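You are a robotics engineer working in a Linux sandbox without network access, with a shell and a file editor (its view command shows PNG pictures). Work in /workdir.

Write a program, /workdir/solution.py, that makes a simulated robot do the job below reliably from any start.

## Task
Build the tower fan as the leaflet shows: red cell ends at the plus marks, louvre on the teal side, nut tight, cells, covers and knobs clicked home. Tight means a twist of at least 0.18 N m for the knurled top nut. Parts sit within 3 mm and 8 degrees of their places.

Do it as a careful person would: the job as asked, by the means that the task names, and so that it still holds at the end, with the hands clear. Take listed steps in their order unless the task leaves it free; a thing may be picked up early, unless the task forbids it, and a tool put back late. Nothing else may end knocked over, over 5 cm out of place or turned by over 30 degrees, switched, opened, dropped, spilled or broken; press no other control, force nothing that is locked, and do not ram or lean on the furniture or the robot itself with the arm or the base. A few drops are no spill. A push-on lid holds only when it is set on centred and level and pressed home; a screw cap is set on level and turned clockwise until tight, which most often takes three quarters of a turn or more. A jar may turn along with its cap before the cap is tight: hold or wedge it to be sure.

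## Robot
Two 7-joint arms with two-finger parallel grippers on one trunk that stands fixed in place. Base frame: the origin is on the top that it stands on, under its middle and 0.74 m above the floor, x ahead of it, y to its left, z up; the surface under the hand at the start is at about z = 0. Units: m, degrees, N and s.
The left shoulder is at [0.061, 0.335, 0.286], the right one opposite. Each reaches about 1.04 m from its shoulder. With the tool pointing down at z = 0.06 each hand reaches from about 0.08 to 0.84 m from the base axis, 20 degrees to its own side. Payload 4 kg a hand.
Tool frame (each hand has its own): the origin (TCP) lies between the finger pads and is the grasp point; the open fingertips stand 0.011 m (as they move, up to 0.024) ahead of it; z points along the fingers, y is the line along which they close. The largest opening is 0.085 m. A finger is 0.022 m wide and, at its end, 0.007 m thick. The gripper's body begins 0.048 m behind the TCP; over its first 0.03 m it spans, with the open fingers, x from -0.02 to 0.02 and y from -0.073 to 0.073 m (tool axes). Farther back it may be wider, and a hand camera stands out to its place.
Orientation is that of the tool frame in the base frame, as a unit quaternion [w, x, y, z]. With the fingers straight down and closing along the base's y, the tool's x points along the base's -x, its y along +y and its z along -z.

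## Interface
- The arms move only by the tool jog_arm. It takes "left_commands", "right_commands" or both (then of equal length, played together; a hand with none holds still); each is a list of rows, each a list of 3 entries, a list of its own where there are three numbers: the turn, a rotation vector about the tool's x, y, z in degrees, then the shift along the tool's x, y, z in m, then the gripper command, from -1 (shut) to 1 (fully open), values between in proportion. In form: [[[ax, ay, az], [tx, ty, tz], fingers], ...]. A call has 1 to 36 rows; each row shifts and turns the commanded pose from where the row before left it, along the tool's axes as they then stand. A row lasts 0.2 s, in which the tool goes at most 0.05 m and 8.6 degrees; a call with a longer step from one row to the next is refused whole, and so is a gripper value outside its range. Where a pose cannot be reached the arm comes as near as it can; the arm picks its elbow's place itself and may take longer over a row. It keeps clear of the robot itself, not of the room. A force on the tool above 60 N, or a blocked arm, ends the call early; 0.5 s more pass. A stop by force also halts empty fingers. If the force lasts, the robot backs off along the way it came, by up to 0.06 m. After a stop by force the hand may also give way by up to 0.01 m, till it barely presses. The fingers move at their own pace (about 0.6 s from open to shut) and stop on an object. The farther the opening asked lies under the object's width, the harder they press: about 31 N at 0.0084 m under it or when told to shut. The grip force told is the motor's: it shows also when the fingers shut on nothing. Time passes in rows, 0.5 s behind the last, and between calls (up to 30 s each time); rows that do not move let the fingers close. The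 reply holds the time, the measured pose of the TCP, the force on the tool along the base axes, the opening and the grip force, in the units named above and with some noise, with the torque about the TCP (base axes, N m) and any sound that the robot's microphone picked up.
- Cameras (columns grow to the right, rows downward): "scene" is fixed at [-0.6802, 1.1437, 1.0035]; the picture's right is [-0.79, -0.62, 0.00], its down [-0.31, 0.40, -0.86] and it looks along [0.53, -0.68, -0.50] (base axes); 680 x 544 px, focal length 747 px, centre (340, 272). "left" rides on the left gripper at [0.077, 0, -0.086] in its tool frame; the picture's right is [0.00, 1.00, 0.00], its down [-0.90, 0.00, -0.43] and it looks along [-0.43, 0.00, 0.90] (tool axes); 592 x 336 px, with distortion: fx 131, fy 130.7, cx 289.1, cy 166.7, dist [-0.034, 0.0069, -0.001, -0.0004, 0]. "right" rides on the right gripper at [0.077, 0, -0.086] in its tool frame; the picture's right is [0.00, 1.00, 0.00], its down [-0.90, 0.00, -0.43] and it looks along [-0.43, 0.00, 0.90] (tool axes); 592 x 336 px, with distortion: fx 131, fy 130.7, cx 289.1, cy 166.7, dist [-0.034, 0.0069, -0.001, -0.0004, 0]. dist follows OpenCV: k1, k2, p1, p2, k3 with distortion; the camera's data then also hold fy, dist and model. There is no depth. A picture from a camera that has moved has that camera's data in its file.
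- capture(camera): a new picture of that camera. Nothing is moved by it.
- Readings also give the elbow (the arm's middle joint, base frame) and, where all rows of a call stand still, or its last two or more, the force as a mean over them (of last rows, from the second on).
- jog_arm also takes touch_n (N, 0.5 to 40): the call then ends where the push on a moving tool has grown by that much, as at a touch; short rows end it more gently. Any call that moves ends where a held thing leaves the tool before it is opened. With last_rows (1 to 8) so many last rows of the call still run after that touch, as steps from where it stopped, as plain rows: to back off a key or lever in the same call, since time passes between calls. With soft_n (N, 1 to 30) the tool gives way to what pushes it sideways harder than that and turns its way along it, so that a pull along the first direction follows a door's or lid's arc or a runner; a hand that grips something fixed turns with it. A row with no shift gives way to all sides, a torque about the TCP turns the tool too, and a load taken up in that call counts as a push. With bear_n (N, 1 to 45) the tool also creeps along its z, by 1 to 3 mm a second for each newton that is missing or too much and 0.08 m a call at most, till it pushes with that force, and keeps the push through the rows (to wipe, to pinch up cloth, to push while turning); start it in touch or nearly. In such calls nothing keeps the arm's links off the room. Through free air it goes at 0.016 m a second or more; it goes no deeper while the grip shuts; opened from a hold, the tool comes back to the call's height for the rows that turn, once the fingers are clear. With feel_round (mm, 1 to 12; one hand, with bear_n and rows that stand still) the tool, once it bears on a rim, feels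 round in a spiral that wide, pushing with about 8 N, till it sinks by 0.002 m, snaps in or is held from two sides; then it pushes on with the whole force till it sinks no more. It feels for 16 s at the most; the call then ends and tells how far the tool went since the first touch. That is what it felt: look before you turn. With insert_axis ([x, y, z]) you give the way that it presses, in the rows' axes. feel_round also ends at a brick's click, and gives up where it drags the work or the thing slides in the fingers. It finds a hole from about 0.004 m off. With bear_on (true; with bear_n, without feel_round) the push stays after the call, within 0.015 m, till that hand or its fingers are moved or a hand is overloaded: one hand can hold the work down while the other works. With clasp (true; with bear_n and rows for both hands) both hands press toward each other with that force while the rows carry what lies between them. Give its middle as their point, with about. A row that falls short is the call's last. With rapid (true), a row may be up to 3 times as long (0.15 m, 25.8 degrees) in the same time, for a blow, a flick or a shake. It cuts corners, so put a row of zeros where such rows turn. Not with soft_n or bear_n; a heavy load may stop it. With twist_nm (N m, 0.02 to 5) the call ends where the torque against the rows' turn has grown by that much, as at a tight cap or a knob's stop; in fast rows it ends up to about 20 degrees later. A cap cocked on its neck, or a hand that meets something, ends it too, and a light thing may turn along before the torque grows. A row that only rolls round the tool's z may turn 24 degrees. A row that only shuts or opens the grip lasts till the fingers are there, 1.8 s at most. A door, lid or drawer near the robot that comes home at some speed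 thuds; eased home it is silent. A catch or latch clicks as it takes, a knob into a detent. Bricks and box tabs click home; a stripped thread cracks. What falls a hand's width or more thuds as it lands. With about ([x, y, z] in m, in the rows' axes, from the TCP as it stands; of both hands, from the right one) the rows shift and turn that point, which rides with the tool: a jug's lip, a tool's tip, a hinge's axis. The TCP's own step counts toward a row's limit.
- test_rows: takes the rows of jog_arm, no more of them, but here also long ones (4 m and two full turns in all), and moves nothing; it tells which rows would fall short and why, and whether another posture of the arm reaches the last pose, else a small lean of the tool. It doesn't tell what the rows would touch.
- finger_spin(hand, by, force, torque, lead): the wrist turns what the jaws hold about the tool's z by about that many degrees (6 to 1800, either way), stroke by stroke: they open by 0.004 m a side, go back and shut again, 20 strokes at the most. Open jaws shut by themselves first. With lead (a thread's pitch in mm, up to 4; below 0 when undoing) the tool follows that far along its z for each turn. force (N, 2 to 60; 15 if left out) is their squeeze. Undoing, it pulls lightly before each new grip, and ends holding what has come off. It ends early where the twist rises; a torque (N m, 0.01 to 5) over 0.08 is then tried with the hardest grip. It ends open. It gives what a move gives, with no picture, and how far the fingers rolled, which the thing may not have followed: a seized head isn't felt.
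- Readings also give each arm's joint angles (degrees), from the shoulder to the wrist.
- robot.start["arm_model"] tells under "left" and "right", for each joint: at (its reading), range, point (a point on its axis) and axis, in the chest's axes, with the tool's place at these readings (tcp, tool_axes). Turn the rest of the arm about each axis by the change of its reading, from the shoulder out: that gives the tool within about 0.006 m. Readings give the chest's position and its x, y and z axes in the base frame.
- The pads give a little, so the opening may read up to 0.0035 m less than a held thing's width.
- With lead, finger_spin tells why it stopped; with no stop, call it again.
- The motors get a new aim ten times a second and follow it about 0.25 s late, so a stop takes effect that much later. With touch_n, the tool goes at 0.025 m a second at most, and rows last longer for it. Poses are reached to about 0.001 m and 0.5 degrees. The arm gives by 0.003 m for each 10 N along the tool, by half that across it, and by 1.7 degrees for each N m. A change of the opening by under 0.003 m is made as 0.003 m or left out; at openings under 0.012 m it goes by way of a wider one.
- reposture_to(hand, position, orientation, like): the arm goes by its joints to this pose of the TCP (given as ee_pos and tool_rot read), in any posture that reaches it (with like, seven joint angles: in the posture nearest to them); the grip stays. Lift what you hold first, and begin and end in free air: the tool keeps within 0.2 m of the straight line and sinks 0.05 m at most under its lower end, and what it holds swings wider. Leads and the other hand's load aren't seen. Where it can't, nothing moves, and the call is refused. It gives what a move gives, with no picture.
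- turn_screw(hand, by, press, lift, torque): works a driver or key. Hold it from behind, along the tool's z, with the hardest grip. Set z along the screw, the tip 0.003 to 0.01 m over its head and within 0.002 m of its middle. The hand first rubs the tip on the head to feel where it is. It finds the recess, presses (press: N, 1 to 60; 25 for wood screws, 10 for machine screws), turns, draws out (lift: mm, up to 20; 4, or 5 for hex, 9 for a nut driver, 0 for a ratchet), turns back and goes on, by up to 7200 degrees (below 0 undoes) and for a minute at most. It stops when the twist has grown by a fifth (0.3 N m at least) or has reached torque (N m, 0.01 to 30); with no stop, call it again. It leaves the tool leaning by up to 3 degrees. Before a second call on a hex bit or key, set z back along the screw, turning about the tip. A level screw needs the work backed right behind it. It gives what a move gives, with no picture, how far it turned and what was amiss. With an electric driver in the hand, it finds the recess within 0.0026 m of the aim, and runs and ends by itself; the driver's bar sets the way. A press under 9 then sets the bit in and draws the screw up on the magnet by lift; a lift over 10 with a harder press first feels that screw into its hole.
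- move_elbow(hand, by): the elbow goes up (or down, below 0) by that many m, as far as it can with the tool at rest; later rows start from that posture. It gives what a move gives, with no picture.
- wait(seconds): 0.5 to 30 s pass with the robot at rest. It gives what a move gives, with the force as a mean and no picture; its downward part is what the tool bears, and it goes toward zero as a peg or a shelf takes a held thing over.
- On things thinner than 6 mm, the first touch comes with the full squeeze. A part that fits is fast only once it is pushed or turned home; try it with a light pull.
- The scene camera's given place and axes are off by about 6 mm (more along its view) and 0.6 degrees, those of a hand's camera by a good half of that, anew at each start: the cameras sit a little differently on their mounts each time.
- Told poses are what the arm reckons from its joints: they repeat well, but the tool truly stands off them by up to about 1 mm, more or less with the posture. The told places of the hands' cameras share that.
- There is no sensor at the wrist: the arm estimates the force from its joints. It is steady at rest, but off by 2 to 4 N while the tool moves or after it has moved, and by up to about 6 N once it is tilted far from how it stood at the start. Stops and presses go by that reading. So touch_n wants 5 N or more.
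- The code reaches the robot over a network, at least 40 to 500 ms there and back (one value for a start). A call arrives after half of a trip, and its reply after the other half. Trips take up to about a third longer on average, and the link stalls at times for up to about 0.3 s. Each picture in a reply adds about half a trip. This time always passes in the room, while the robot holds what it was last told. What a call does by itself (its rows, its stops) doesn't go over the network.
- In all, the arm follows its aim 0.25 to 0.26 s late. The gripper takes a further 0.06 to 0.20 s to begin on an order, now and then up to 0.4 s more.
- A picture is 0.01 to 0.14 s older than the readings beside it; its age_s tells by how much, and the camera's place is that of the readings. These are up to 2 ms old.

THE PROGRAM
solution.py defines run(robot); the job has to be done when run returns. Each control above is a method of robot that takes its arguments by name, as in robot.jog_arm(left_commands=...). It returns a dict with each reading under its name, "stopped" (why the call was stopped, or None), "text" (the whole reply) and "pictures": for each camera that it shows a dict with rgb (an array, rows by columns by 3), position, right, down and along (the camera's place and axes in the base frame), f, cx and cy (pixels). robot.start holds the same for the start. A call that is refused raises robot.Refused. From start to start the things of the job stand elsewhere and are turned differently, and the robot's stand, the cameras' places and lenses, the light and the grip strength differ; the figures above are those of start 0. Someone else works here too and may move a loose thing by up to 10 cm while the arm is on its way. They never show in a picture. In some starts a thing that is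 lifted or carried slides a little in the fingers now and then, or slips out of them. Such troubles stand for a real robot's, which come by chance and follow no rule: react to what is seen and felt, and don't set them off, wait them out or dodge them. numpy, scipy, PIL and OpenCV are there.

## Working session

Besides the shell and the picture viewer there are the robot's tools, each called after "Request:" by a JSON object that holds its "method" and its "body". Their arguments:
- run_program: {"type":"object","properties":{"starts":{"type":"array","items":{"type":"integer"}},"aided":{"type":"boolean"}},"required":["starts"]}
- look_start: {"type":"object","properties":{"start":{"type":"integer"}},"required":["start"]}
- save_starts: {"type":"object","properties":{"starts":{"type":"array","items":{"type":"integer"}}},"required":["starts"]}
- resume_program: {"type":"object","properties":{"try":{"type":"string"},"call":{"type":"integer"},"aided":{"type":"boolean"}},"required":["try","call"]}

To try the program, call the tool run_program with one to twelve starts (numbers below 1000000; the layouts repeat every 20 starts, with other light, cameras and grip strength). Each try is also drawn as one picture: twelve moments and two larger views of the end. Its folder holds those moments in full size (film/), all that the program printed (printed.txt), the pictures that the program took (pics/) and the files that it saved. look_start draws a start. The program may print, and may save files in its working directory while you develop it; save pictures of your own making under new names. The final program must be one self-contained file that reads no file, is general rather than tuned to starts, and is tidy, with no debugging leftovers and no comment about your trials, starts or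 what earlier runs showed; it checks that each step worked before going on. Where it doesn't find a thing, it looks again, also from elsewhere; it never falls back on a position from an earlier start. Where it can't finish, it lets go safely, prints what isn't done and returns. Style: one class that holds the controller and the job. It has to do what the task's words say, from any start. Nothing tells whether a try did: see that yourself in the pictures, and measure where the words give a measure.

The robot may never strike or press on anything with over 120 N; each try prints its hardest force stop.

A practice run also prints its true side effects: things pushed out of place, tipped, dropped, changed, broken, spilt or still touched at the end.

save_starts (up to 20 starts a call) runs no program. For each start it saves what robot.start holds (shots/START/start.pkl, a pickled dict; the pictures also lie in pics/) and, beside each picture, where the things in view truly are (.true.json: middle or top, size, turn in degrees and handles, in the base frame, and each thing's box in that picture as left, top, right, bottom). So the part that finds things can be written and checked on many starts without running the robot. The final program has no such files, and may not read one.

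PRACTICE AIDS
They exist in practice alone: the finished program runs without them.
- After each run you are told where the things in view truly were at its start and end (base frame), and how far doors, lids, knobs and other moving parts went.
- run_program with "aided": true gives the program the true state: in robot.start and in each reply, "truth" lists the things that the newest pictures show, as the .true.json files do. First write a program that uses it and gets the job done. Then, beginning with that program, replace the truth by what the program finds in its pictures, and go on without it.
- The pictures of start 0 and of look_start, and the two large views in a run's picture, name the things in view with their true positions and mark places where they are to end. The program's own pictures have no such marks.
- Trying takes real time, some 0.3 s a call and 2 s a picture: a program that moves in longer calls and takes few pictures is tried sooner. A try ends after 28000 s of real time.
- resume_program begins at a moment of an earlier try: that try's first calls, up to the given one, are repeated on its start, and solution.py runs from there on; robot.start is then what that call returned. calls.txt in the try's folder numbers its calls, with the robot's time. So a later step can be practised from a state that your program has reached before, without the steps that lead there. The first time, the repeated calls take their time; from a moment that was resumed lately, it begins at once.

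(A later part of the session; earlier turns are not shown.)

View /workdir/v/a.png

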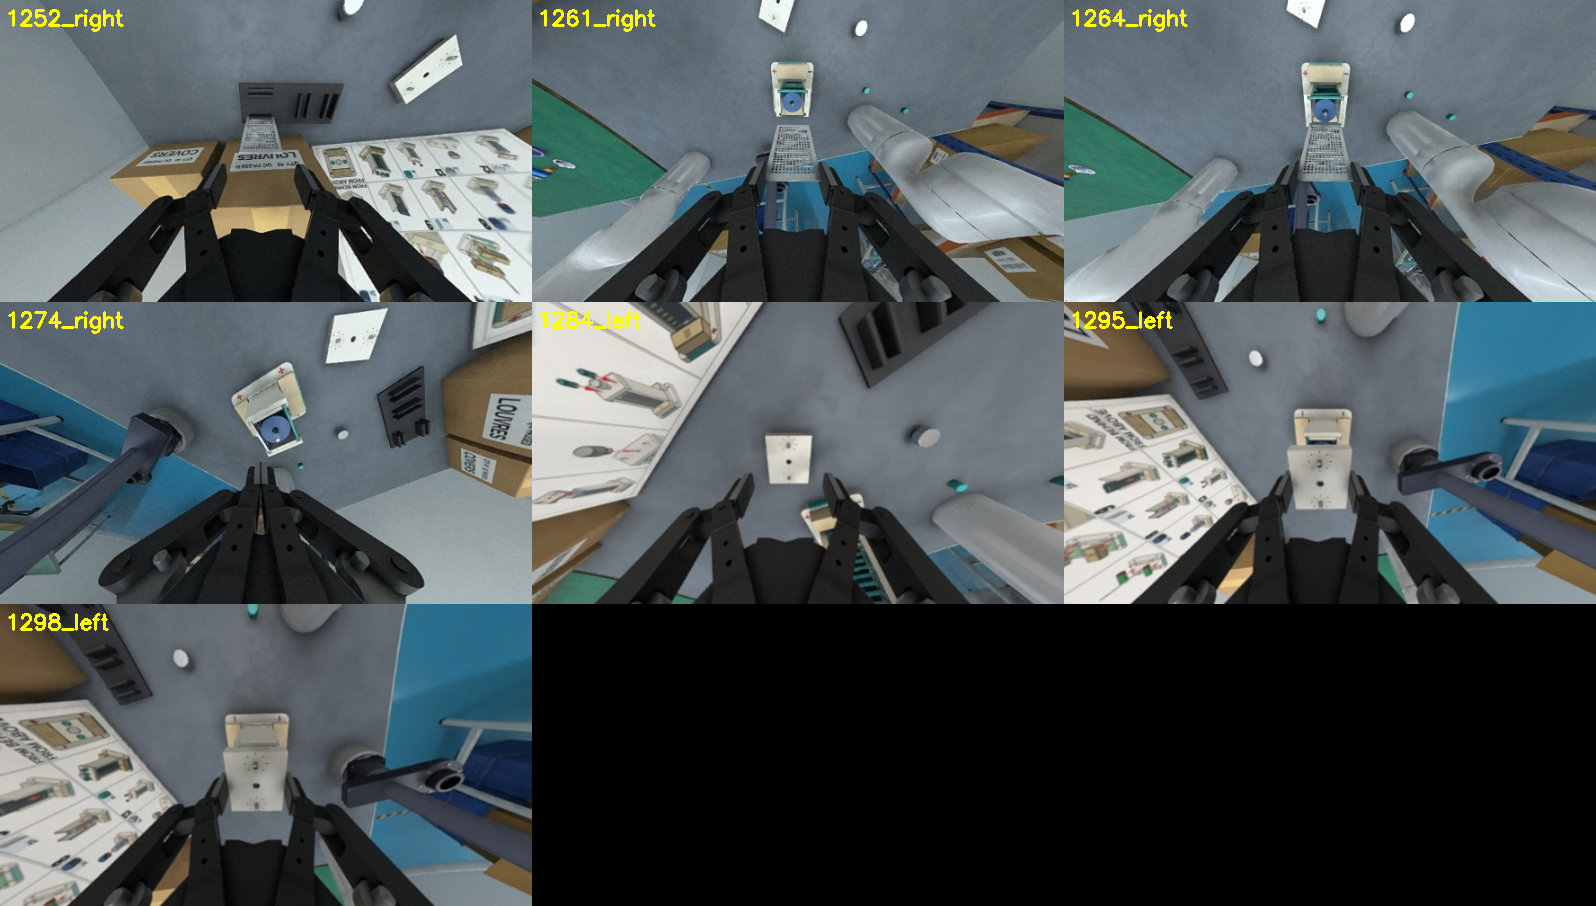

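Request:
{"method": "run_program", "body": {"starts": [264,265,266,267,268,269,270,271,272,273,274,275]}}

```text
start 264: the program ran to its end; ended at 7905 s after 3221 calls; force stops 0; side effects: none; picture: runs/050_start264/film.png
truly, at the start (base frame, m): tower base middle [0.217, -0.185, 0.076], turned 169.0 degrees; ring motor middle [0.367, -0.19, 0.009], turned -141.0 degrees; top plate middle [0.074, -0.567, 0.011], turned -121.0 degrees; impeller drum middle [0.342, 0.206, 0.016], turned -101.0 degrees; impeller drum middle [0.215, 0.324, 0.016], turned -114.0 degrees; impeller drum middle [0.421, 0.381, 0.016], turned -134.0 degrees; grooved side middle [0.35, -0.328, 0.065], turned 119.0 degrees; grooved side middle [0.374, -0.372, 0.065], turned -61.0 degrees; slatted louvre middle [0.394, -0.453, 0.065], turned -61.0 degrees; intake mesh middle [0.436, -0.43, 0.065], turned -61.0 degrees; knurled top nut middle [0.122, -0.382, 0.01], turned -11.0 degrees; cell cover middle [0.282, 0.109, 0.011], turned -105.0 degrees; fluted knob middle [0.18, -0.45, 0.007], turned -158.0 degrees; tower cell middle [0.244, -0.007, 0.009], turned -99.0 degrees; cell cover middle [0.2, 0.193, 0.011], turned -52.0 degrees; fluted knob middle [0.279, -0.437, 0.007], turned 161.0 degrees
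truly, at the end (base frame, m): tower base middle [0.218, -0.185, 0.076], turned 168.0 degrees; ring motor middle [0.218, -0.185, 0.023], turned -165.0 degrees; top plate middle [0.074, -0.567, 0.011], turned -121.0 degrees; impeller drum middle [0.218, -0.185, 0.048], turned -126.0 degrees; impeller drum middle [0.218, -0.185, 0.08], turned -110.0 degrees; impeller drum middle [0.218, -0.185, 0.112], turned 140.0 degrees; grooved side middle [0.189, -0.18, 0.073], turned 168.0 degrees; grooved side middle [0.246, -0.191, 0.073], turned -12.0 degrees; slatted louvre middle [0.222, -0.163, 0.073], turned -11.0 degrees; intake mesh middle [0.46, -0.496, 0.002], turned 1.0 degrees; knurled top nut middle [0.122, -0.382, 0.01], turned -11.0 degrees; cell cover middle [0.208, -0.23, 0.025], turned 169.0 degrees; fluted knob middle [0.18, -0.45, 0.007], turned -158.0 degrees; cell cover middle [0.227, -0.14, 0.025], turned -11.0 degrees; fluted knob middle [0.279, -0.437, 0.007], turned 161.0 degrees; slotted block middle [0.366, -0.414, 0.012], turned -75.0 degrees
mesh: the mesh has left the fingers
mesh: no grip suits the mesh
mesh: the mesh is not to be seen
mesh: no grip suits the mesh
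mesh: no grip suits the mesh
mesh: no grip suits the mesh
mesh: no grip suits the mesh
mesh: no grip suits the mesh
mesh: no grip suits the mesh
mesh: no grip suits the mesh
mesh: no grip suits the mesh
mesh: no grip suits the mesh
Not done: mesh, top plate, nut, first knob, second knob

start 265: the program ran to its end; ended at 1330 s after 579 calls; force stops 0; side effects: none; picture: runs/050_start265/film.png
truly, at the start (base frame, m): tower base middle [0.16, 0.014, 0.076], turned 119.0 degrees; ring motor middle [0.28, -0.05, 0.009], turned -89.0 degrees; top plate middle [0.16, -0.164, 0.011], turned -119.0 degrees; impeller drum middle [0.388, 0.131, 0.016], turned 65.0 degrees; impeller drum middle [0.37, -0.18, 0.016], turned -60.0 degrees; impeller drum middle [0.345, 0.286, 0.016], turned 161.0 degrees; grooved side middle [0.344, -0.267, 0.065], turned 86.0 degrees; grooved side middle [0.34, -0.317, 0.065], turned -94.0 degrees; slatted louvre middle [0.313, -0.396, 0.065], turned -94.0 degrees; intake mesh middle [0.361, -0.4, 0.065], turned -94.0 degrees; knurled top nut middle [0.253, -0.371, 0.01], turned -131.0 degrees; tower cell middle [0.086, 0.157, 0.009], turned -98.0 degrees; cell cover middle [0.227, 0.156, 0.011], turned -99.0 degrees; fluted knob middle [0.139, -0.462, 0.007], turned 146.0 degrees; tower cell middle [0.288, 0.127, 0.009], turned 73.0 degrees; cell cover middle [0.222, 0.278, 0.011], turned 120.0 degrees
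truly, at the end (base frame, m): tower base middle [0.161, 0.014, 0.076], turned 118.0 degrees; top plate middle [0.161, 0.014, 0.137], turned -61.0 degrees; grooved side middle [0.147, 0.04, 0.073], turned 118.0 degrees; grooved side middle [0.175, -0.011, 0.073], turned -62.0 degrees; intake mesh middle [0.141, 0.004, 0.073], turned -62.0 degrees; knurled top nut middle [0.161, 0.014, 0.15], turned -167.0 degrees; cell cover middle [0.12, -0.007, 0.025], turned -62.0 degrees; fluted knob middle [0.173, -0.009, 0.147], turned 23.0 degrees; cell cover middle [0.202, 0.036, 0.025], turned 118.0 degrees; fluted knob middle [0.148, 0.037, 0.147], turned -150.0 degrees; carton of louvres middle [0.593, -0.425, 0.085], turned -89.0 degrees; slotted block middle [0.339, -0.342, 0.012], turned -94.0 degrees; carton of drums middle [0.593, 0.425, 0.055], turned -92.0 degrees

start 266: the program ran to its end; ended at 2964 s after 1272 calls; force stops 0; side effects: none; picture: runs/050_start266/film.png
truly, at the start (base frame, m): tower base middle [0.257, -0.153, 0.076], turned -140.0 degrees; ring motor middle [0.111, -0.25, 0.009], turned -169.0 degrees; top plate middle [0.423, -0.318, 0.011], turned -97.0 degrees; impeller drum middle [0.048, -0.098, 0.016], turned 157.0 degrees; impeller drum middle [0.318, -0.326, 0.016], turned -70.0 degrees; impeller drum middle [0.262, 0.065, 0.016], turned 16.0 degrees; grooved side middle [0.349, -0.449, 0.065], turned 110.0 degrees; grooved side middle [0.366, -0.496, 0.065], turned -70.0 degrees; slatted louvre middle [0.373, -0.58, 0.065], turned -70.0 degrees; intake mesh middle [0.418, -0.564, 0.065], turned -70.0 degrees; knurled top nut middle [0.255, -0.472, 0.01], turned -151.0 degrees; tower cell middle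 [0.149, 0.031, 0.009], turned 106.0 degrees; cell cover middle [0.1, 0.177, 0.011], turned 26.0 degrees; fluted knob middle [0.177, -0.452, 0.007], turned -135.0 degrees; tower cell middle [0.391, -0.031, 0.009], turned -128.0 degrees; cell cover middle [0.342, 0.134, 0.011], turned -72.0 degrees
truly, at the end (base frame, m): tower base middle [0.257, -0.153, 0.076], turned -141.0 degrees; top plate middle [0.257, -0.154, 0.137], turned -141.0 degrees; grooved side middle [0.234, -0.171, 0.073], turned -141.0 degrees; grooved side middle [0.279, -0.135, 0.073], turned 39.0 degrees; slatted louvre middle [0.243, -0.135, 0.073], turned 39.0 degrees; intake mesh middle [0.271, -0.171, 0.073], turned 39.0 degrees; knurled top nut middle [0.257, -0.153, 0.15], turned -151.0 degrees; cell cover middle [0.286, -0.189, 0.025], turned -141.0 degrees; fluted knob middle [0.237, -0.17, 0.147], turned -51.0 degrees; cell cover middle [0.228, -0.117, 0.025], turned 39.0 degrees; fluted knob middle [0.277, -0.137, 0.147], turned 156.0 degrees; slotted block middle [0.374, -0.52, 0.012], turned -70.0 degrees; carton of louvres middle [0.593, -0.525, 0.085], turned -89.0 degrees; carton of trim rings middle [0.599, 0.555, 0.055], turned -88.0 degrees
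ring motor: the motor has left the fingers
ring motor: the motor is not where it was
second side: the side has left the fingers
second side: the side keeps moving

start 267: the program ran to its end; ended at 1593 s after 568 calls; force stops 0; side effects: none; picture: runs/050_start267/film.png
truly, at the start (base frame, m): tower base middle [0.155, -0.185, 0.076], turned 18.0 degrees; ring motor middle [0.095, 0.009, 0.009], turned -162.0 degrees; top plate middle [0.231, -0.489, 0.011], turned 23.0 degrees; impeller drum middle [0.433, -0.056, 0.016], turned 64.0 degrees; impeller drum middle [0.295, -0.145, 0.016], turned -177.0 degrees; impeller drum middle [0.271, 0.239, 0.016], turned -128.0 degrees; grooved side middle [0.365, -0.287, 0.065], turned 93.0 degrees; grooved side middle [0.367, -0.337, 0.065], turned -87.0 degrees; slatted louvre middle [0.35, -0.419, 0.065], turned -87.0 degrees; intake mesh middle [0.398, -0.417, 0.065], turned -87.0 degrees; knurled top nut middle [0.071, -0.462, 0.01], turned -73.0 degrees; tower cell middle [0.158, -0.039, 0.009], turned -68.0 degrees; cell cover middle [0.194, 0.149, 0.011], turned 83.0 degrees; fluted knob middle [0.169, -0.653, 0.007], turned -180.0 degrees; tower cell middle [0.24, -0.055, 0.009], turned -129.0 degrees; cell cover middle [0.326, 0.113, 0.011], turned 101.0 degrees
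truly, at the end (base frame, m): tower base middle [0.157, -0.184, 0.076], turned 16.0 degrees; top plate middle [0.156, -0.184, 0.137], turned 16.0 degrees; impeller drum middle [0.156, -0.184, 0.08], turned 154.0 degrees; impeller drum middle [0.157, -0.184, 0.048], turned -97.0 degrees; grooved side middle [0.185, -0.177, 0.073], turned 16.0 degrees; grooved side middle [0.129, -0.192, 0.073], turned -164.0 degrees; slatted louvre middle [0.163, -0.206, 0.073], turned -164.0 degrees; intake mesh middle [0.151, -0.163, 0.073], turned -164.0 degrees; knurled top nut middle [0.157, -0.184, 0.15], turned -158.0 degrees; cell cover middle [0.144, -0.14, 0.025], turned -164.0 degrees; fluted knob middle [0.131, -0.191, 0.147], turned -134.0 degrees; cell cover middle [0.169, -0.229, 0.025], turned -164.0 degrees; fluted knob middle [0.181, -0.177, 0.147], turned 131.0 degrees; carton of louvres middle [0.593, -0.525, 0.085], turned -89.0 degrees; slotted block middle [0.368, -0.362, 0.012], turned -87.0 degrees; carton of trim rings middle [0.599, 0.555, 0.055], turned -88.0 degrees

start 268: the program ran to its end; ended at 8957 s after 3894 calls; force stops 0; side effects: tf mesh on the floor; picture: runs/050_start268/film.png
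truly, at the start (base frame, m): tower base middle [0.394, -0.263, 0.076], turned -162.0 degrees; ring motor middle [0.381, -0.069, 0.009], turned 136.0 degrees; impeller drum middle [0.374, 0.095, 0.016], turned 161.0 degrees; grooved side middle [0.342, -0.398, 0.065], turned 84.0 degrees; grooved side middle [0.337, -0.448, 0.065], turned -96.0 degrees; slatted louvre middle [0.306, -0.526, 0.065], turned -96.0 degrees; intake mesh middle [0.354, -0.531, 0.065], turned -96.0 degrees; knurled top nut middle [0.167, -0.496, 0.01], turned -175.0 degrees; tower cell middle [0.252, -0.142, 0.009], turned 94.0 degrees; cell cover middle [0.116, 0.182, 0.011], turned 131.0 degrees; fluted knob middle [0.252, -0.596, 0.007], turned 152.0 degrees; tower cell middle [0.306, -0.109, 0.009], turned -107.0 degrees; cell cover middle [0.395, 0.232, 0.011], turned -2.0 degrees; fluted knob middle [0.213, -0.7, 0.007], turned 106.0 degrees; carton of louvres middle [0.593, -0.525, 0.085], turned -89.0 degrees; tower fan leaflet middle [0.589, -0.19, 0.133], turned -88.0 degrees
truly, at the end (base frame, m): tower base middle [0.391, -0.239, 0.076], turned -162.0 degrees; ring motor middle [0.391, -0.239, 0.023], turned 133.0 degrees; top plate middle [0.117, -0.18, 0.011], turned -91.0 degrees; impeller drum middle [0.39, -0.239, 0.048], turned -115.0 degrees; impeller drum middle [0.391, -0.239, 0.08], turned 158.0 degrees; impeller drum middle [0.391, -0.239, 0.112], turned 8.0 degrees; grooved side middle [0.419, -0.23, 0.073], turned 18.0 degrees; grooved side middle [0.363, -0.248, 0.073], turned -162.0 degrees; slatted louvre middle [0.384, -0.218, 0.073], turned 18.0 degrees; intake mesh middle [0.429, -1.258, -0.738], turned 102.0 degrees; knurled top nut middle [0.167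, -0.496, 0.01], turned -175.0 degrees; cell cover middle [0.377, -0.195, 0.025], turned -162.0 degrees; fluted knob middle [0.252, -0.596, 0.007], turned 152.0 degrees; cell cover middle [0.405, -0.283, 0.025], turned -162.0 degrees; fluted knob middle [0.213, -0.7, 0.007], turned 106.0 degrees; slotted block middle [0.334, -0.472, 0.012], turned -96.0 degrees
second cell: the left arm finds no free way
first cover: the cover does not go home
mesh: the mesh has left the fingers
mesh: no grip suits the mesh
mesh: no grip suits the mesh
mesh: no grip suits the mesh
mesh: no grip suits the mesh
mesh: no grip suits the mesh
mesh: the mesh is not to be seen
mesh: the mesh cannot be reached
mesh: the mesh cannot be reached
mesh: the mesh is not to be seen
mesh: the mesh is not to be seen
mesh: the mesh cannot be reached
Not done: mesh, top plate, nut, first knob, second knob

start 269: the program ran to its end; ended at 1436 s after 550 calls; force stops 0; side effects: none; picture: runs/050_start269/film.png
truly, at the start (base frame, m): tower base middle [0.198, -0.208, 0.076], turned 67.0 degrees; ring motor middle [0.41, -0.155, 0.009], turned 159.0 degrees; top plate middle [0.221, -0.413, 0.011], turned 4.0 degrees; impeller drum middle [0.253, 0.093, 0.016], turned -1.0 degrees; impeller drum middle [0.048, 0.155, 0.016], turned -73.0 degrees; impeller drum middle [0.36, 0.27, 0.016], turned 121.0 degrees; grooved side middle [0.402, -0.336, 0.065], turned 63.0 degrees; grooved side middle [0.379, -0.381, 0.065], turned -117.0 degrees; slatted louvre middle [0.323, -0.443, 0.065], turned -117.0 degrees; intake mesh middle [0.365, -0.465, 0.065], turned -117.0 degrees; knurled top nut middle [0.207, -0.531, 0.01], turned -54.0 degrees; tower cell middle [0.086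, -0.087, 0.009], turned 21.0 degrees; cell cover middle [0.138, 0.063, 0.011], turned -39.0 degrees; fluted knob middle [0.261, -0.574, 0.007], turned 96.0 degrees; tower cell middle [0.236, -0.04, 0.009], turned -116.0 degrees; cell cover middle [0.275, 0.179, 0.011], turned 90.0 degrees
truly, at the end (base frame, m): tower base middle [0.198, -0.208, 0.076], turned 67.0 degrees; top plate middle [0.198, -0.208, 0.137], turned 67.0 degrees; grooved side middle [0.21, -0.181, 0.073], turned 67.0 degrees; grooved side middle [0.187, -0.234, 0.073], turned -113.0 degrees; slatted louvre middle [0.219, -0.216, 0.073], turned 67.0 degrees; knurled top nut middle [0.198, -0.208, 0.15], turned -33.0 degrees; cell cover middle [0.241, -0.226, 0.025], turned 67.0 degrees; fluted knob middle [0.208, -0.184, 0.147], turned -167.0 degrees; cell cover middle [0.156, -0.19, 0.025], turned -113.0 degrees; fluted knob middle [0.188, -0.232, 0.147], turned 72.0 degrees; slotted block middle [0.367, -0.403, 0.012], turned -117.0 degrees; carton of louvres middle [0.593, -0.525, 0.085], turned -89.0 degrees; carton of trim rings middle [0.599, 0.555, 0.055], turned -88.0 degrees

start 270: the program ran to its end; ended at 1243 s after 550 calls; force stops 0; side effects: none; picture: runs/050_start270/film.png
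truly, at the start (base frame, m): tower base middle [0.196, 0.023, 0.076], turned -28.0 degrees; ring motor middle [0.111, -0.216, 0.009], turned 176.0 degrees; top plate middle [0.214, -0.206, 0.011], turned 156.0 degrees; impeller drum middle [0.384, 0.079, 0.016], turned -66.0 degrees; impeller drum middle [0.148, 0.322, 0.016], turned -127.0 degrees; impeller drum middle [0.063, 0.224, 0.016], turned -145.0 degrees; grooved side middle [0.303, -0.307, 0.065], turned 117.0 degrees; grooved side middle [0.326, -0.351, 0.065], turned -63.0 degrees; slatted louvre middle [0.344, -0.433, 0.065], turned -63.0 degrees; intake mesh middle [0.386, -0.411, 0.065], turned -63.0 degrees; knurled top nut middle [0.051, -0.244, 0.01], turned -90.0 degrees; tower cell middle [-0.002, 0.177, 0.009], turned -64.0 degrees; cell cover middle [0.154, 0.23, 0.011], turned 111.0 degrees; fluted knob middle [0.159, -0.338, 0.007], turned -34.0 degrees; tower cell middle [0.253, 0.175, 0.009], turned -95.0 degrees; cell cover middle [0.197, 0.407, 0.011], turned 166.0 degrees
truly, at the end (base frame, m): tower base middle [0.207, 0.018, 0.076], turned -24.0 degrees; top plate middle [0.207, 0.018, 0.137], turned 156.0 degrees; grooved side middle [0.181, 0.03, 0.073], turned 156.0 degrees; grooved side middle [0.234, 0.006, 0.073], turned -24.0 degrees; slatted louvre middle [0.198, -0.003, 0.073], turned -25.0 degrees; intake mesh middle [0.217, 0.038, 0.073], turned -24.0 degrees; knurled top nut middle [0.207, 0.018, 0.15], turned -130.0 degrees; cell cover middle [0.226, 0.059, 0.025], turned 156.0 degrees; fluted knob middle [0.231, 0.007, 0.147], turned -90.0 degrees; cell cover middle [0.188, -0.024, 0.025], turned 155.0 degrees; fluted knob middle [0.184, 0.029, 0.147], turned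 84.0 degrees; carton of louvres middle [0.543, -0.375, 0.085], turned -89.0 degrees; carton of drums middle [0.543, 0.475, 0.055], turned -92.0 degrees; slotted block middle [0.337, -0.374, 0.012], turned -63.0 degrees; carton of covers middle [0.549, -0.565, 0.055], turned -88.0 degrees

start 271: the program ran to its end; ended at 1563 s after 590 calls; force stops 0; side effects: none; picture: runs/050_start271/film.png
truly, at the start (base frame, m): tower base middle [0.215, -0.206, 0.076], turned -9.0 degrees; ring motor middle [0.082, 0.202, 0.009], turned -4.0 degrees; top plate middle [0.065, -0.214, 0.011], turned 141.0 degrees; impeller drum middle [0.334, -0.187, 0.016], turned -23.0 degrees; impeller drum middle [0.111, 0.052, 0.016], turned -122.0 degrees; impeller drum middle [0.36, 0.274, 0.016], turned 104.0 degrees; grooved side middle [0.321, -0.382, 0.065], turned 81.0 degrees; grooved side middle [0.313, -0.432, 0.065], turned -99.0 degrees; slatted louvre middle [0.279, -0.508, 0.065], turned -99.0 degrees; intake mesh middle [0.327, -0.516, 0.065], turned -99.0 degrees; knurled top nut middle [0.213, -0.424, 0.01], turned 67.0 degrees; tower cell middle [0.164, -0.069, 0.009], turned -152.0 degrees; cell cover middle [0.191, 0.296, 0.011], turned 23.0 degrees; fluted knob middle [0.089, -0.534, 0.007], turned -125.0 degrees; tower cell middle [0.314, 0.0, 0.009], turned 134.0 degrees; cell cover middle [0.182, 0.184, 0.011], turned -67.0 degrees
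truly, at the end (base frame, m): tower base middle [0.212, -0.203, 0.076], turned -9.0 degrees; top plate middle [0.212, -0.204, 0.137], turned 171.0 degrees; impeller drum middle [0.212, -0.204, 0.08], turned -63.0 degrees; impeller drum middle [0.212, -0.203, 0.048], turned -55.0 degrees; impeller drum middle [0.212, -0.204, 0.112], turned 49.0 degrees; grooved side middle [0.184, -0.199, 0.073], turned 171.0 degrees; grooved side middle [0.241, -0.208, 0.073], turned -9.0 degrees; slatted louvre middle [0.209, -0.226, 0.073], turned -9.0 degrees; knurled top nut middle [0.212, -0.203, 0.15], turned 89.0 degrees; cell cover middle [0.219, -0.158, 0.025], turned 171.0 degrees; fluted knob middle [0.186, -0.2, 0.147], turned -74.0 degrees; cell cover middle [0.205, -0.249, 0.025], turned -9.0 degrees; fluted knob middle [0.237, -0.208, 0.147], turned 74.0 degrees; carton of louvres middle [0.543, -0.475, 0.085], turned -89.0 degrees; slotted block middle [0.309, -0.456, 0.012], turned -99.0 degrees; carton of trim rings middle [0.549, 0.605, 0.055], turned -88.0 degrees

start 272: the program ran to its end; ended at 1351 s after 551 calls; force stops 0; side effects: none; picture: runs/050_start272/film.png
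truly, at the start (base frame, m): tower base middle [0.251, 0.043, 0.076], turned 118.0 degrees; ring motor middle [0.145, 0.233, 0.009], turned 1.0 degrees; top plate middle [0.14, -0.189, 0.011], turned -96.0 degrees; impeller drum middle [0.185, 0.311, 0.016], turned 175.0 degrees; impeller drum middle [0.331, 0.51, 0.016], turned -145.0 degrees; impeller drum middle [0.029, 0.167, 0.016], turned -178.0 degrees; grooved side middle [0.314, -0.14, 0.065], turned 92.0 degrees; grooved side middle [0.316, -0.19, 0.065], turned -88.0 degrees; slatted louvre middle [0.297, -0.272, 0.065], turned -88.0 degrees; intake mesh middle [0.345, -0.27, 0.065], turned -88.0 degrees; knurled top nut middle [0.207, -0.237, 0.01], turned 22.0 degrees; tower cell middle [0.185, 0.16, 0.009], turned -27.0 degrees; cell cover middle [0.152, 0.432, 0.011], turned -156.0 degrees; fluted knob middle [0.1, -0.269, 0.007], turned -152.0 degrees; tower cell middle [0.298, 0.241, 0.009], turned -91.0 degrees; cell cover middle [0.335, 0.338, 0.011], turned -126.0 degrees
truly, at the end (base frame, m): tower base middle [0.252, 0.044, 0.076], turned 118.0 degrees; top plate middle [0.252, 0.044, 0.137], turned 118.0 degrees; grooved side middle [0.238, 0.07, 0.073], turned 118.0 degrees; grooved side middle [0.265, 0.018, 0.073], turned -62.0 degrees; slatted louvre middle [0.272, 0.054, 0.073], turned -62.0 degrees; intake mesh middle [0.232, 0.034, 0.073], turned -62.0 degrees; knurled top nut middle [0.252, 0.044, 0.15], turned 11.0 degrees; cell cover middle [0.292, 0.065, 0.025], turned 118.0 degrees; fluted knob middle [0.264, 0.021, 0.147], turned 85.0 degrees; cell cover middle [0.211, 0.022, 0.025], turned 117.0 degrees; fluted knob middle [0.24, 0.067, 0.147], turned -135.0 degrees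; carton of covers middle [0.549, -0.465, 0.055], turned -88.0 degrees; carton of drums middle [0.543, 0.575, 0.055], turned -92.0 degrees; carton of ring motors middle [0.549, 0.385, 0.07], turned -91.0 degrees; carton of louvres middle [0.543, -0.275, 0.085], turned -89.0 degrees

start 273: the program ran to its end; ended at 1320 s after 577 calls; force stops 0; side effects: none; picture: runs/050_start273/film.png
truly, at the start (base frame, m): tower base middle [0.25, -0.214, 0.076], turned 101.0 degrees; ring motor middle [0.182, -0.333, 0.009], turned 170.0 degrees; top plate middle [0.389, -0.289, 0.011], turned -170.0 degrees; impeller drum middle [0.403, -0.206, 0.016], turned -9.0 degrees; impeller drum middle [0.393, -0.131, 0.016], turned 162.0 degrees; impeller drum middle [0.311, 0.024, 0.016], turned 107.0 degrees; grooved side middle [0.328, -0.402, 0.065], turned 91.0 degrees; grooved side middle [0.329, -0.452, 0.065], turned -89.0 degrees; slatted louvre middle [0.309, -0.533, 0.065], turned -89.0 degrees; intake mesh middle [0.357, -0.533, 0.065], turned -89.0 degrees; knurled top nut middle [0.188, -0.507, 0.01], turned 144.0 degrees; tower cell middle [0.091, -0.063, 0.009], turned -150.0 degrees; cell cover middle [0.194, 0.036, 0.011], turned -30.0 degrees; fluted knob middle [0.118, -0.553, 0.007], turned -61.0 degrees; tower cell middle [0.312, -0.088, 0.009], turned 73.0 degrees; cell cover middle [0.342, 0.14, 0.011], turned 13.0 degrees
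truly, at the end (base frame, m): tower base middle [0.251, -0.214, 0.076], turned 101.0 degrees; top plate middle [0.251, -0.214, 0.137], turned 101.0 degrees; grooved side middle [0.257, -0.243, 0.073], turned -79.0 degrees; grooved side middle [0.246, -0.186, 0.073], turned 101.0 degrees; slatted louvre middle [0.273, -0.21, 0.073], turned -79.0 degrees; intake mesh middle [0.229, -0.219, 0.073], turned 101.0 degrees; knurled top nut middle [0.251, -0.214, 0.15], turned 131.0 degrees; cell cover middle [0.297, -0.206, 0.025], turned 101.0 degrees; fluted knob middle [0.246, -0.189, 0.147], turned 100.0 degrees; cell cover middle [0.206, -0.223, 0.025], turned -79.0 degrees; fluted knob middle [0.256, -0.24, 0.147], turned 179.0 degrees; slotted block middle [0.33, -0.477, 0.012], turned -89.0 degrees; carton of louvres middle [0.593, -0.525, 0.085], turned -89.0 degrees; carton of trim rings middle [0.599, 0.555, 0.055], turned -88.0 degrees

start 274: the program ran to its end; ended at 1947 s after 693 calls; force stops 0; side effects: none; picture: runs/050_start274/film.png
truly, at the start (base frame, m): tower base middle [0.212, -0.212, 0.076], turned 175.0 degrees; ring motor middle [0.023, 0.23, 0.009], turned 164.0 degrees; top plate middle [0.21, -0.563, 0.011], turned 27.0 degrees; impeller drum middle [0.092, 0.038, 0.016], turned 31.0 degrees; impeller drum middle [0.099, 0.127, 0.016], turned 21.0 degrees; impeller drum middle [0.346, 0.093, 0.016], turned -172.0 degrees; grooved side middle [0.205, -0.328, 0.065], turned 75.0 degrees; grooved side middle [0.192, -0.376, 0.065], turned -105.0 degrees; slatted louvre middle [0.151, -0.449, 0.065], turned -105.0 degrees; intake mesh middle [0.197, -0.461, 0.065], turned -105.0 degrees; knurled top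 nut middle [-0.046, -0.318, 0.01], turned -15.0 degrees; tower cell middle [-0.038, 0.093, 0.009], turned -96.0 degrees; cell cover middle [0.197, 0.025, 0.011], turned -171.0 degrees; fluted knob middle [-0.097, -0.448, 0.007], turned 11.0 degrees; tower cell middle [0.214, -0.057, 0.009], turned -167.0 degrees; cell cover middle [0.177, 0.2, 0.011], turned 159.0 degrees
truly, at the end (base frame, m): tower base middle [0.213, -0.214, 0.076], turned 175.0 degrees; top plate middle [0.214, -0.214, 0.137], turned -5.0 degrees; grooved side middle [0.243, -0.216, 0.073], turned -5.0 degrees; grooved side middle [0.185, -0.211, 0.073], turned 175.0 degrees; slatted louvre middle [0.215, -0.191, 0.073], turned -5.0 degrees; intake mesh middle [0.212, -0.236, 0.073], turned -5.0 degrees; knurled top nut middle [0.213, -0.214, 0.15], turned 100.0 degrees; cell cover middle [0.217, -0.168, 0.025], turned -5.0 degrees; fluted knob middle [0.24, -0.216, 0.147], turned 140.0 degrees; cell cover middle [0.209, -0.26, 0.025], turned -5.0 degrees; fluted knob middle [0.188, -0.212, 0.147], turned 113.0 degrees; carton of louvres middle [0.493, -0.425, 0.085], turned -89.0 degrees; carton of drums middle [0.493, 0.425, 0.055], turned -92.0 degrees; carton of covers middle [0.499, -0.615, 0.055], turned -88.0 degrees; carton of trim rings middle [0.499, 0.655, 0.055], turned -88.0 degrees; slotted block middle [0.186, -0.401, 0.012], turned -105.0 degrees

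start 275: the program ran to its end; ended at 1648 s after 651 calls; force stops 0; side effects: none; picture: runs/050_start275/film.png
truly, at the start (base frame, m): tower base middle [0.202, -0.027, 0.076], turned -96.0 degrees; ring motor middle [0.261, 0.423, 0.009], turned -168.0 degrees; top plate middle [0.059, -0.452, 0.011], turned 85.0 degrees; impeller drum middle [0.066, 0.14, 0.016], turned -33.0 degrees; impeller drum middle [0.42, 0.093, 0.016], turned 82.0 degrees; impeller drum middle [0.342, 0.344, 0.016], turned 164.0 degrees; grooved side middle [0.313, -0.171, 0.065], turned 120.0 degrees; grooved side middle [0.337, -0.214, 0.065], turned -60.0 degrees; slatted louvre middle [0.359, -0.295, 0.065], turned -60.0 degrees; intake mesh middle [0.4, -0.272, 0.065], turned -60.0 degrees; knurled top nut middle [0.234, -0.214, 0.01], turned -102.0 degrees; tower cell middle [0.332, 0.11, 0.009], turned 8.0 degrees; cell cover middle [0.224, 0.199, 0.011], turned -18.0 degrees; fluted knob middle [0.259, -0.388, 0.007], turned 55.0 degrees; tower cell middle [0.311, 0.177, 0.009], turned -79.0 degrees; cell cover middle [0.196, 0.328, 0.011], turned -107.0 degrees
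truly, at the end (base frame, m): tower base middle [0.203, -0.027, 0.076], turned -97.0 degrees; top plate middle [0.203, -0.028, 0.137], turned -97.0 degrees; grooved side middle [0.206, 0.001, 0.073], turned 83.0 degrees; grooved side middle [0.199, -0.056, 0.073], turned -97.0 degrees; slatted louvre middle [0.181, -0.025, 0.073], turned 83.0 degrees; intake mesh middle [0.225, -0.03, 0.073], turned -97.0 degrees; knurled top nut middle [0.203, -0.027, 0.15], turned -134.0 degrees; cell cover middle [0.157, -0.022, 0.025], turned -96.0 degrees; fluted knob middle [0.2, -0.054, 0.147], turned 154.0 degrees; cell cover middle [0.249, -0.033, 0.025], turned 83.0 degrees; fluted knob middle [0.206, -0.002, 0.147], turned -49.0 degrees; carton of drums middle [0.593, 0.525, 0.055], turned -92.0 degrees; carton of covers middle [0.599, -0.515, 0.055], turned -88.0 degrees; carton of louvres middle [0.593, -0.325, 0.085], turned -89.0 degrees
second cell: the cell has left the fingers
```

View /workdir/runs/050_start264/film.png

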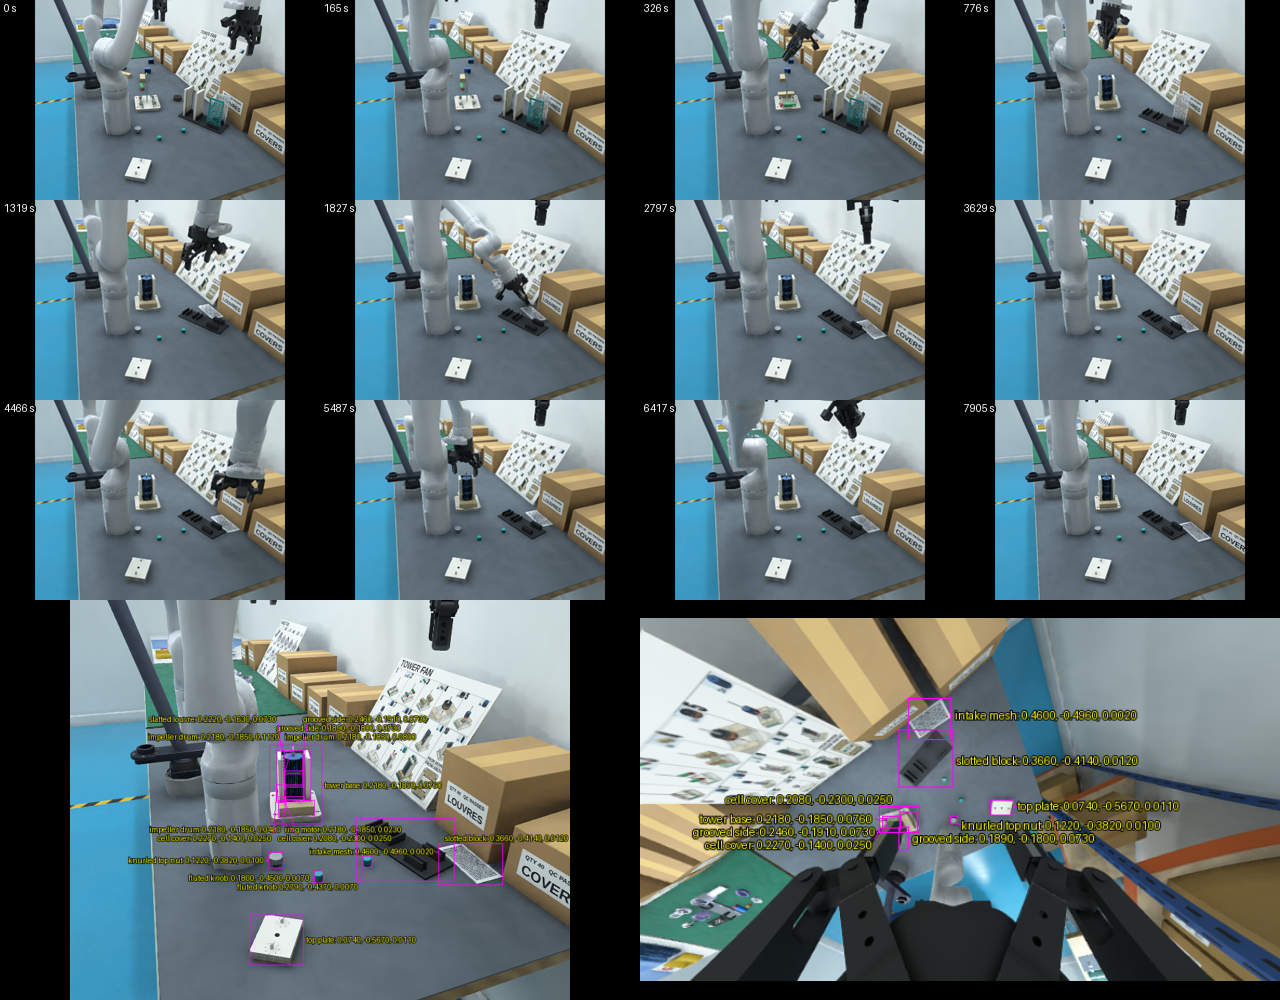

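View /workdir/runs/050_start268/film.png

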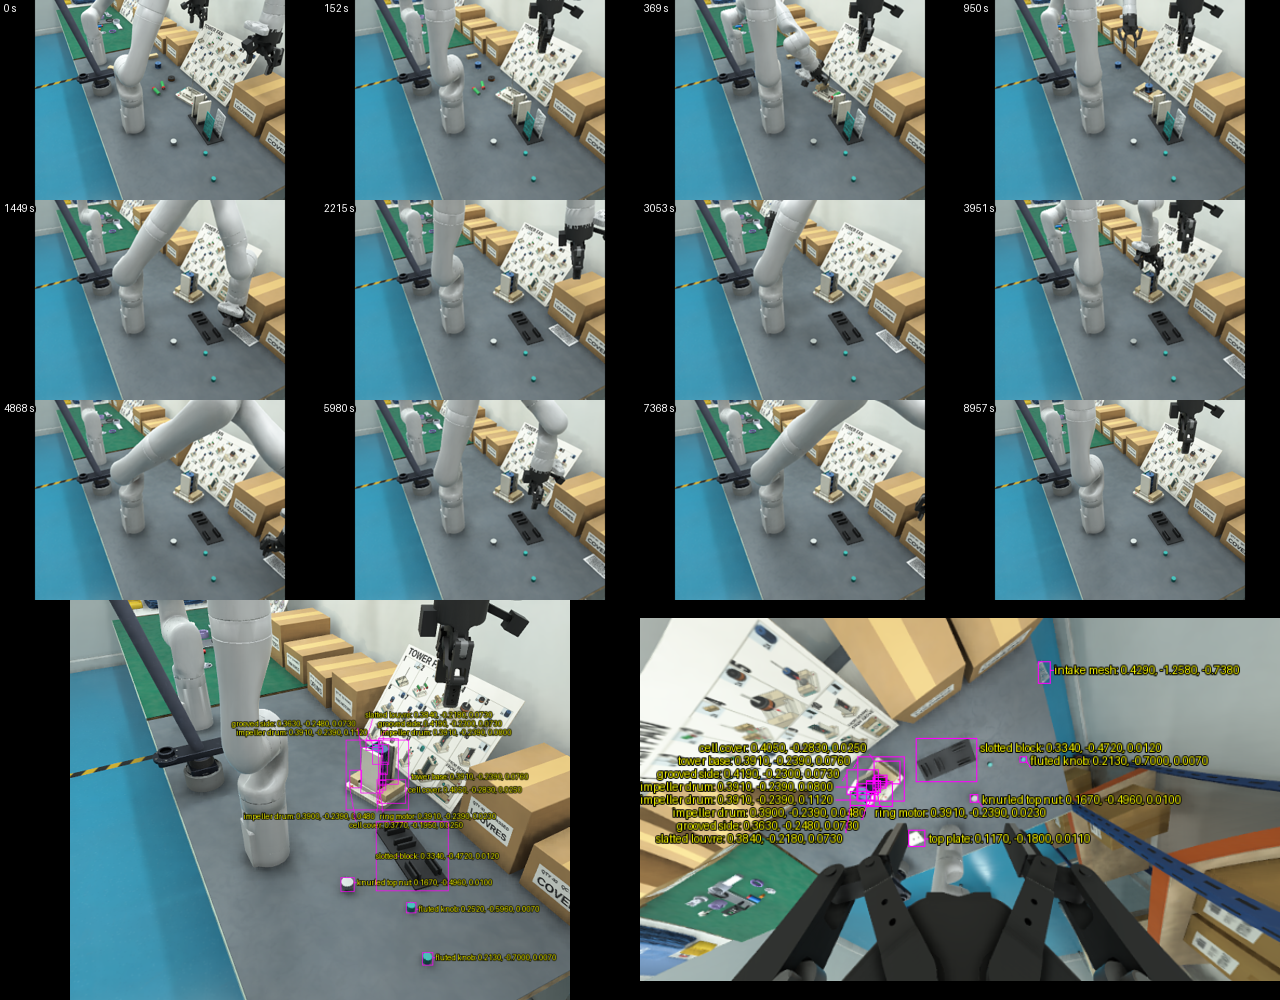

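```bash
cd /workdir && cat src/m_plan.py && sed -n 1,58p src/c_parts.py && sed -n 70,150p src/c_parts.py
```

```text
    # ------------------------------------------------------------ choosing grips and places

    def whims(self, count):
        """Random costs for some ways. They grow as tries fail, so that a new try differs from the last ones."""
        return self.rng.uniform(0, 0.5 * np.clip(self.attempt - 1, 0, 3), count)

    def put_way(self, hand, kind, in_hand, width, goals, solids, near):
        """The best way down to one of the goals for a part that is held as `in_hand` tells."""
        paths = []
        for goal in goals:
            bottom = limits_of(posed(goal, KINDS[kind].solids))[0][2]
            lift = 0.05 if kind == "base" else max(CARRY_HEIGHT - bottom, 0.04)
            ends = [turn @ inverse(in_hand) for turn in KINDS[kind].turns]
            paths += [line(raised(goal, lift), goal, 7) @ end for end in ends if (goal @ end)[2, 2] < 0.2]
        return best_way(self.arms[hand], paths, hand_beads(loosened(width)), solids, near)

    def take_way(self, hand, part, grip, solids):
        """The best way to a grip, with the fingers wide open if there is room; the way and the opening."""
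        targets = [part.pose @ turn @ grip.pose for turn in KINDS[part.kind].turns]
        paths = [way_down(at) for at in targets if at[2, 2] < -0.3 and abs(at[2, 1]) < 0.5]
        whims = self.whims(len(paths))
        for play in (16 * MM, 8 * MM):
            opening = min(grip.width + play, WIDEST)
            way = best_way(self.arms[hand], paths, hand_beads(opening), solids, self.rests[hand], whims)
            if way:
                return way, opening
        return None, None

    def plan(self, part, goals, choice):
        """The hand, grip and way that take a part up so that it can be put at one of the goals, or None."""
        best = None
        solids = {hand: self.obstacles(hand, part, at_rest=True) for hand in HANDS}
        body = posed(part.pose, KINDS[part.kind].solids)
        for grip, hand in itertools.product(sorted(choice, key=lambda g: g.cost), HANDS):
            if best and grip.cost + 1 >= best.cost:
                break
            take, opening = self.take_way(hand, part, grip, solids[hand] + body)
            if take and (not best or grip.cost + take.cost < best.cost):
                put = self.put_way(hand, part.kind, inverse(grip.pose), grip.width, goals, solids[hand], take.joints)
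                if put and (not best or grip.cost + take.cost + put.cost < best.cost):
                    best = Plan(hand, part, grip, opening, take, grip.cost + take.cost + put.cost)
        return best

    def has_room(self, pose, limit):
        """Whether the parts still to come can be built in, at a cost under `limit`, on a base at `pose`."""
        passing = [thing for thing in self.things if self.base in (thing, thing.host) or thing.askew]
        solids = {hand: self.obstacles(hand, *passing, at_rest=True) for hand in HANDS}
        tower = bulk(Thing("base", pose))
        for step in STEPS:
            goals = [raised(pose @ step.seat, step.release)]
            ways = (self.put_way(hand, step.kind, inverse(grip.pose), grip.width, goals, solids[hand] + tower,
                                 self.rests[hand]) for grip in KINDS[step.kind].grips for hand in HANDS)
            if not self.seated(step) and not any(way and way.cost < limit for way in ways):
                return False
            tower += bulk(Thing(step.kind, pose @ step.seat))
        return True

    def free_places(self, thing, margin):
        """Places on the table in front of the robot where a thing can stand, and how much room each has round it."""
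        places = lattice(((0.15, 0.39), (-0.3, 0.3)), 0.012)[::5, ::5].reshape(-1, 3)
        solids = self.others(thing, *self.riders(thing)) + self.fixtures()
        room = clearance(solids, places[:, None], np.array([np.linalg.norm(KINDS[thing.kind].solids[0].half)]), 0.1)
        return places[room > margin, :2], room[room > margin]

    def open_places(self, part, rest):
        """Poses just over the table for a part that is to rest in the given way with much room round it."""
        places, room = self.free_places(part, 0.005)
        merit = self.rng.normal(room.round(2), 0.005) - 0.05 * np.linalg.norm(places - OPEN_MIDDLE, axis=1)
        kind, yaw = KINDS[part.kind], yaw_of(self.base.pose)
        is_disc = len(kind.turns) >= len(ROUND) and abs(rest[2, 2]) > 0.9
        places = places[spread_out(places, merit, 0.05, 1)[:5]]
        return [standing(x, y, LEEWAY, yaw + turn) @ resting(kind, rest) for x, y in places
                for turn in range(0, 360, 360 if is_disc else 60)]


# ---------------------------------------------------------------- the fan's parts
# The base's frame has its origin on the table, x toward the plus marks and the teal strip toward -y.
# Any other part's frame has its origin in the part's middle and z up as the part is built in.
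# A kind has its shape (solids), the turns that leave it the same, the grips that build it in, the ways it can
# lie (rests), more that it takes up (extras), and coloured spots to know it by.

Grip = namedtuple("Grip", "pose width cost")
Kind = namedtuple("Kind", "colour solids turns grips rests extras spots", defaults=[[], []])
Step = namedtuple("Step", "name kind seat entry slack release push spot")


def grips(width, low, yaws, pitches, cost=0.0, ahead=0):
    """Grips across `width` whose pads reach down to `low`, `ahead` of the part's middle (mm)."""
    result = []
    for yaw, pitch in itertools.product(yaws, pitches):
        rotation, lean = pointing_down(yaw, pitch), np.sin(np.radians(pitch))
        tip = spin(EZ, yaw) @ np.array([10 * lean + ahead, 0, low + 11 * abs(lean)]) * MM
        pose = frame(tip - rotation[:, 2] * fingertip(width * MM), rotation)
        result.append(Grip(pose, width * MM, cost + (pitch / 60) ** 2))
    return result


def flat_grips(width, depth, yaws):
    """Grips that take a lying panel near its end, by a corner of the pads that reaches `depth` past its middle."""
    result = []
    for pitch in (48, 56, 64, -28, -36, -46, -58):
        corner = 10 * abs(np.sin(np.radians(pitch))) + 11 * np.cos(np.radians(pitch))
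        result += grips(width, 33, yaws, (pitch,), 2, np.sign(pitch) * (depth - corner))
    return result


def upright_turns(count):
    return [standing(0, 0, 0, yaw) for yaw in np.arange(count) * 360 / count]


def either_way_up(poses, axis):
    return poses + [pose @ frame(rotation=spin(axis, 180)) for pose in poses]


ROUND, TWOFOLD, KEYED = upright_turns(24), upright_turns(2), upright_turns(1)
LENGTHWISE, CROSSWISE, ALL_ROUND = (0, 180), (90, 270), range(0, 360, 30)
LEANS = (0, 12, -12, 24, -24, 36, -36, 48, -48, 60)
PANEL_LEANS = tuple(lean for lean in LEANS if lean != 36)  # at that lean the camera sees a panel end-on
ROD_LEANS = (0, -35, -42, 55, 62)
SPARE_LEANS = (0, 24, -24, -30, 36, -36, -42, 48, 54, 60, 66)
UP, OVER, ON_SIDE, ON_END = np.eye(3), spin(EX, 180), spin(EX, 90), spin(EY, 90)
PANEL = slab(55, 3, (-58.5, 58.5))
PANEL_GRIPS = grips(55, 38, CROSSWISE, PANEL_LEANS) + flat_grips(55, 2.5, CROSSWISE)
GROOVES = [slab(0.2, 4.2, (-59, 59), 0, -5, y) for y in (-22.3, 22.3)]
RACKED = [("side", standing(-75 * MM, 0, 65 * MM, 180)), ("side", standing(-25 * MM, 0, 65 * MM))] + [
    (kind, frame((56 * MM, y * MM, 64.5 * MM), spin(EX, -3))) for kind, y in (("louvre", -21), ("mesh", 27))]
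KINDS = {
    "base": Kind("white", [slab(108, 132, (2, 13.7), 12), peg(5.9, (13.7, 151.4))], KEYED,
                 grips(6, 122, ALL_ROUND, (0, -45, 45)) + grips(6, 135, ALL_ROUND, (0, -45, 45), 0.5), [UP],
                 [block((21.3 * s, 36.5 * s), (-30.3, 30.3), (13, 27)) for s in (-1, 1)]
                 + [block((-38, 38), (-68, -60), (0, 15))],
                 grips(39, -10, (0,), ROD_LEANS), [UP, ON_END]),
    "side": Kind("white", [slab(10, 54, (-59, 59))] + GROOVES, either_way_up(KEYED, EX),
                 grips(54, 30, (0,), PANEL_LEANS) + grips(54, 30, (180,), PANEL_LEANS, 0.3)
                 + flat_grips(54, 4.5, LENGTHWISE), [UP, ON_END, ON_END.T, ON_SIDE]),
    "louvre": Kind("teal", [PANEL], either_way_up(TWOFOLD, EX), PANEL_GRIPS, [ON_SIDE]),
    "mesh": Kind("pale", [PANEL], either_way_up(TWOFOLD, EX), PANEL_GRIPS, [ON_SIDE]),
    "plate": Kind("white", [slab(75, 58, (-8.5, 2.2))], TWOFOLD, grips(58, -8, LENGTHWISE, LEANS),
                  [UP, ON_END, OVER, spin(EX, 163)],
                  [peg(4, (2.2, 11), x) for x in (-26, 26)] + [slab(60, 44, (-11, -8.5))]),
    "nut": Kind("pale", [peg(24.2, (-1.5, 10)), peg(15, (-10, -1.5))], ROUND, grips(25, 0, (0,), (0,)),
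                [UP, ON_END, OVER, spin(EY, 61)]),
    "knob": Kind("teal", [peg(14.8, (-7, 7))], ROUND, grips(16, -4, (0,), LEANS[:7]), [UP, ON_END, OVER]),
}


def bulk(thing):
    """All that a thing takes up where it is."""
    return posed(thing.pose, KINDS[thing.kind].solids + KINDS[thing.kind].extras)


def carrying(name, riders):
    """The base or the rack as one shape with the parts (kind and seat) that it carries."""
    kind = KINDS[name]
    shapes = [(KINDS[rider].colour, posed(seat, KINDS[rider].solids)) for rider, seat in riders]
    return kind._replace(solids=kind.solids + [solid for _, solids in shapes for solid in solids],
                         spots=kind.spots or [(colour, solids[0]) for colour, solids in shapes if colour != "white"])


def limits_of(solids):
    """The lowest and the highest corner of the box round some solids."""
    reach = np.array([np.abs(solid.pose[:3, :3]) @ solid.half for solid in solids])
    middles = np.array([solid.pose[:3, 3] for solid in solids])
    return (middles - reach).min(0), (middles + reach).max(0)


def resting(kind, rotation):
    """The pose of a thing that rests on the table at the origin."""
    pose = frame(rotation=rotation)
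    return raised(pose, -limits_of(posed(pose, kind.solids + kind.extras))[0][2])


def righted(kind, pose):
    """The pose the right way up, if the thing is the same either way up."""
    return max((pose @ turn for turn in kind.turns), key=lambda turned: turned[2, 2].round(1))


def nearest_rest(part):
    """The rest that is most like how a part lies, and by how many degrees they differ."""
    kind = KINDS[part.kind]
    cosines = [max(rest[2] @ (part.pose @ turn)[2, :3] for turn in kind.turns) for rest in kind.rests]
    return kind.rests[np.argmax(cosines)], np.degrees(np.arccos(min(max(cosines), 1)))


def is_between_pads(kind, in_hand, width):
    """Whether the fingers could hold a part at that pose in the tool's frame."""
    pads = np.array([(x, 0, z) for x in range(-11, 12, 2) for z in range(-36, 1, 2)]) * MM + fingertip(width) * EZ
    return min(distance(solid, pads).min() for solid in posed(in_hand, kind.solids)) < 0


def spare_grips(part):
    """Grips of all sorts on a part as it lies."""
    kind, rest = KINDS[part.kind], frame(rotation=nearest_rest(part)[0])
    low, high = np.divide(limits_of(posed(rest, kind.solids[:1])), MM)
    floor = limits_of(posed(rest, kind.solids + kind.extras))[0][2] / MM
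    depth = max(floor + min(2, (high[2] - floor) / 2 - 2.5), high[2] - 20)
    result = []
    for across, yaws in ((1, LENGTHWISE), (0, CROSSWISE)):
        width, end = high[across] - low[across], high[1 - across] - 14
        if width < WIDEST / MM - 6:
            for ahead in (0, 5, -5) if end < 12 else (0, end, -end):
                result += grips(width, depth, yaws, SPARE_LEANS, 0.3 * bool(ahead) + width / 150, ahead)
    return [grip._replace(pose=inverse(rest) @ grip.pose) for grip in result]


def make_step(name, kind, place, entry, slack, yaw=0, release=0, push=0, spot=(0, 0)):
    """Lengths in mm. A part meets the tower `entry` over its place, and is inside its guides at `slack` over it.

    It is let go `release` over its place, then pressed with `push` N on its top, at `spot` from its middle.
    """
    seat = standing(*np.multiply(place, MM), yaw)
    return Step(name, kind, seat, entry * MM, slack * MM, release * MM, push, np.multiply(spot, MM))
```

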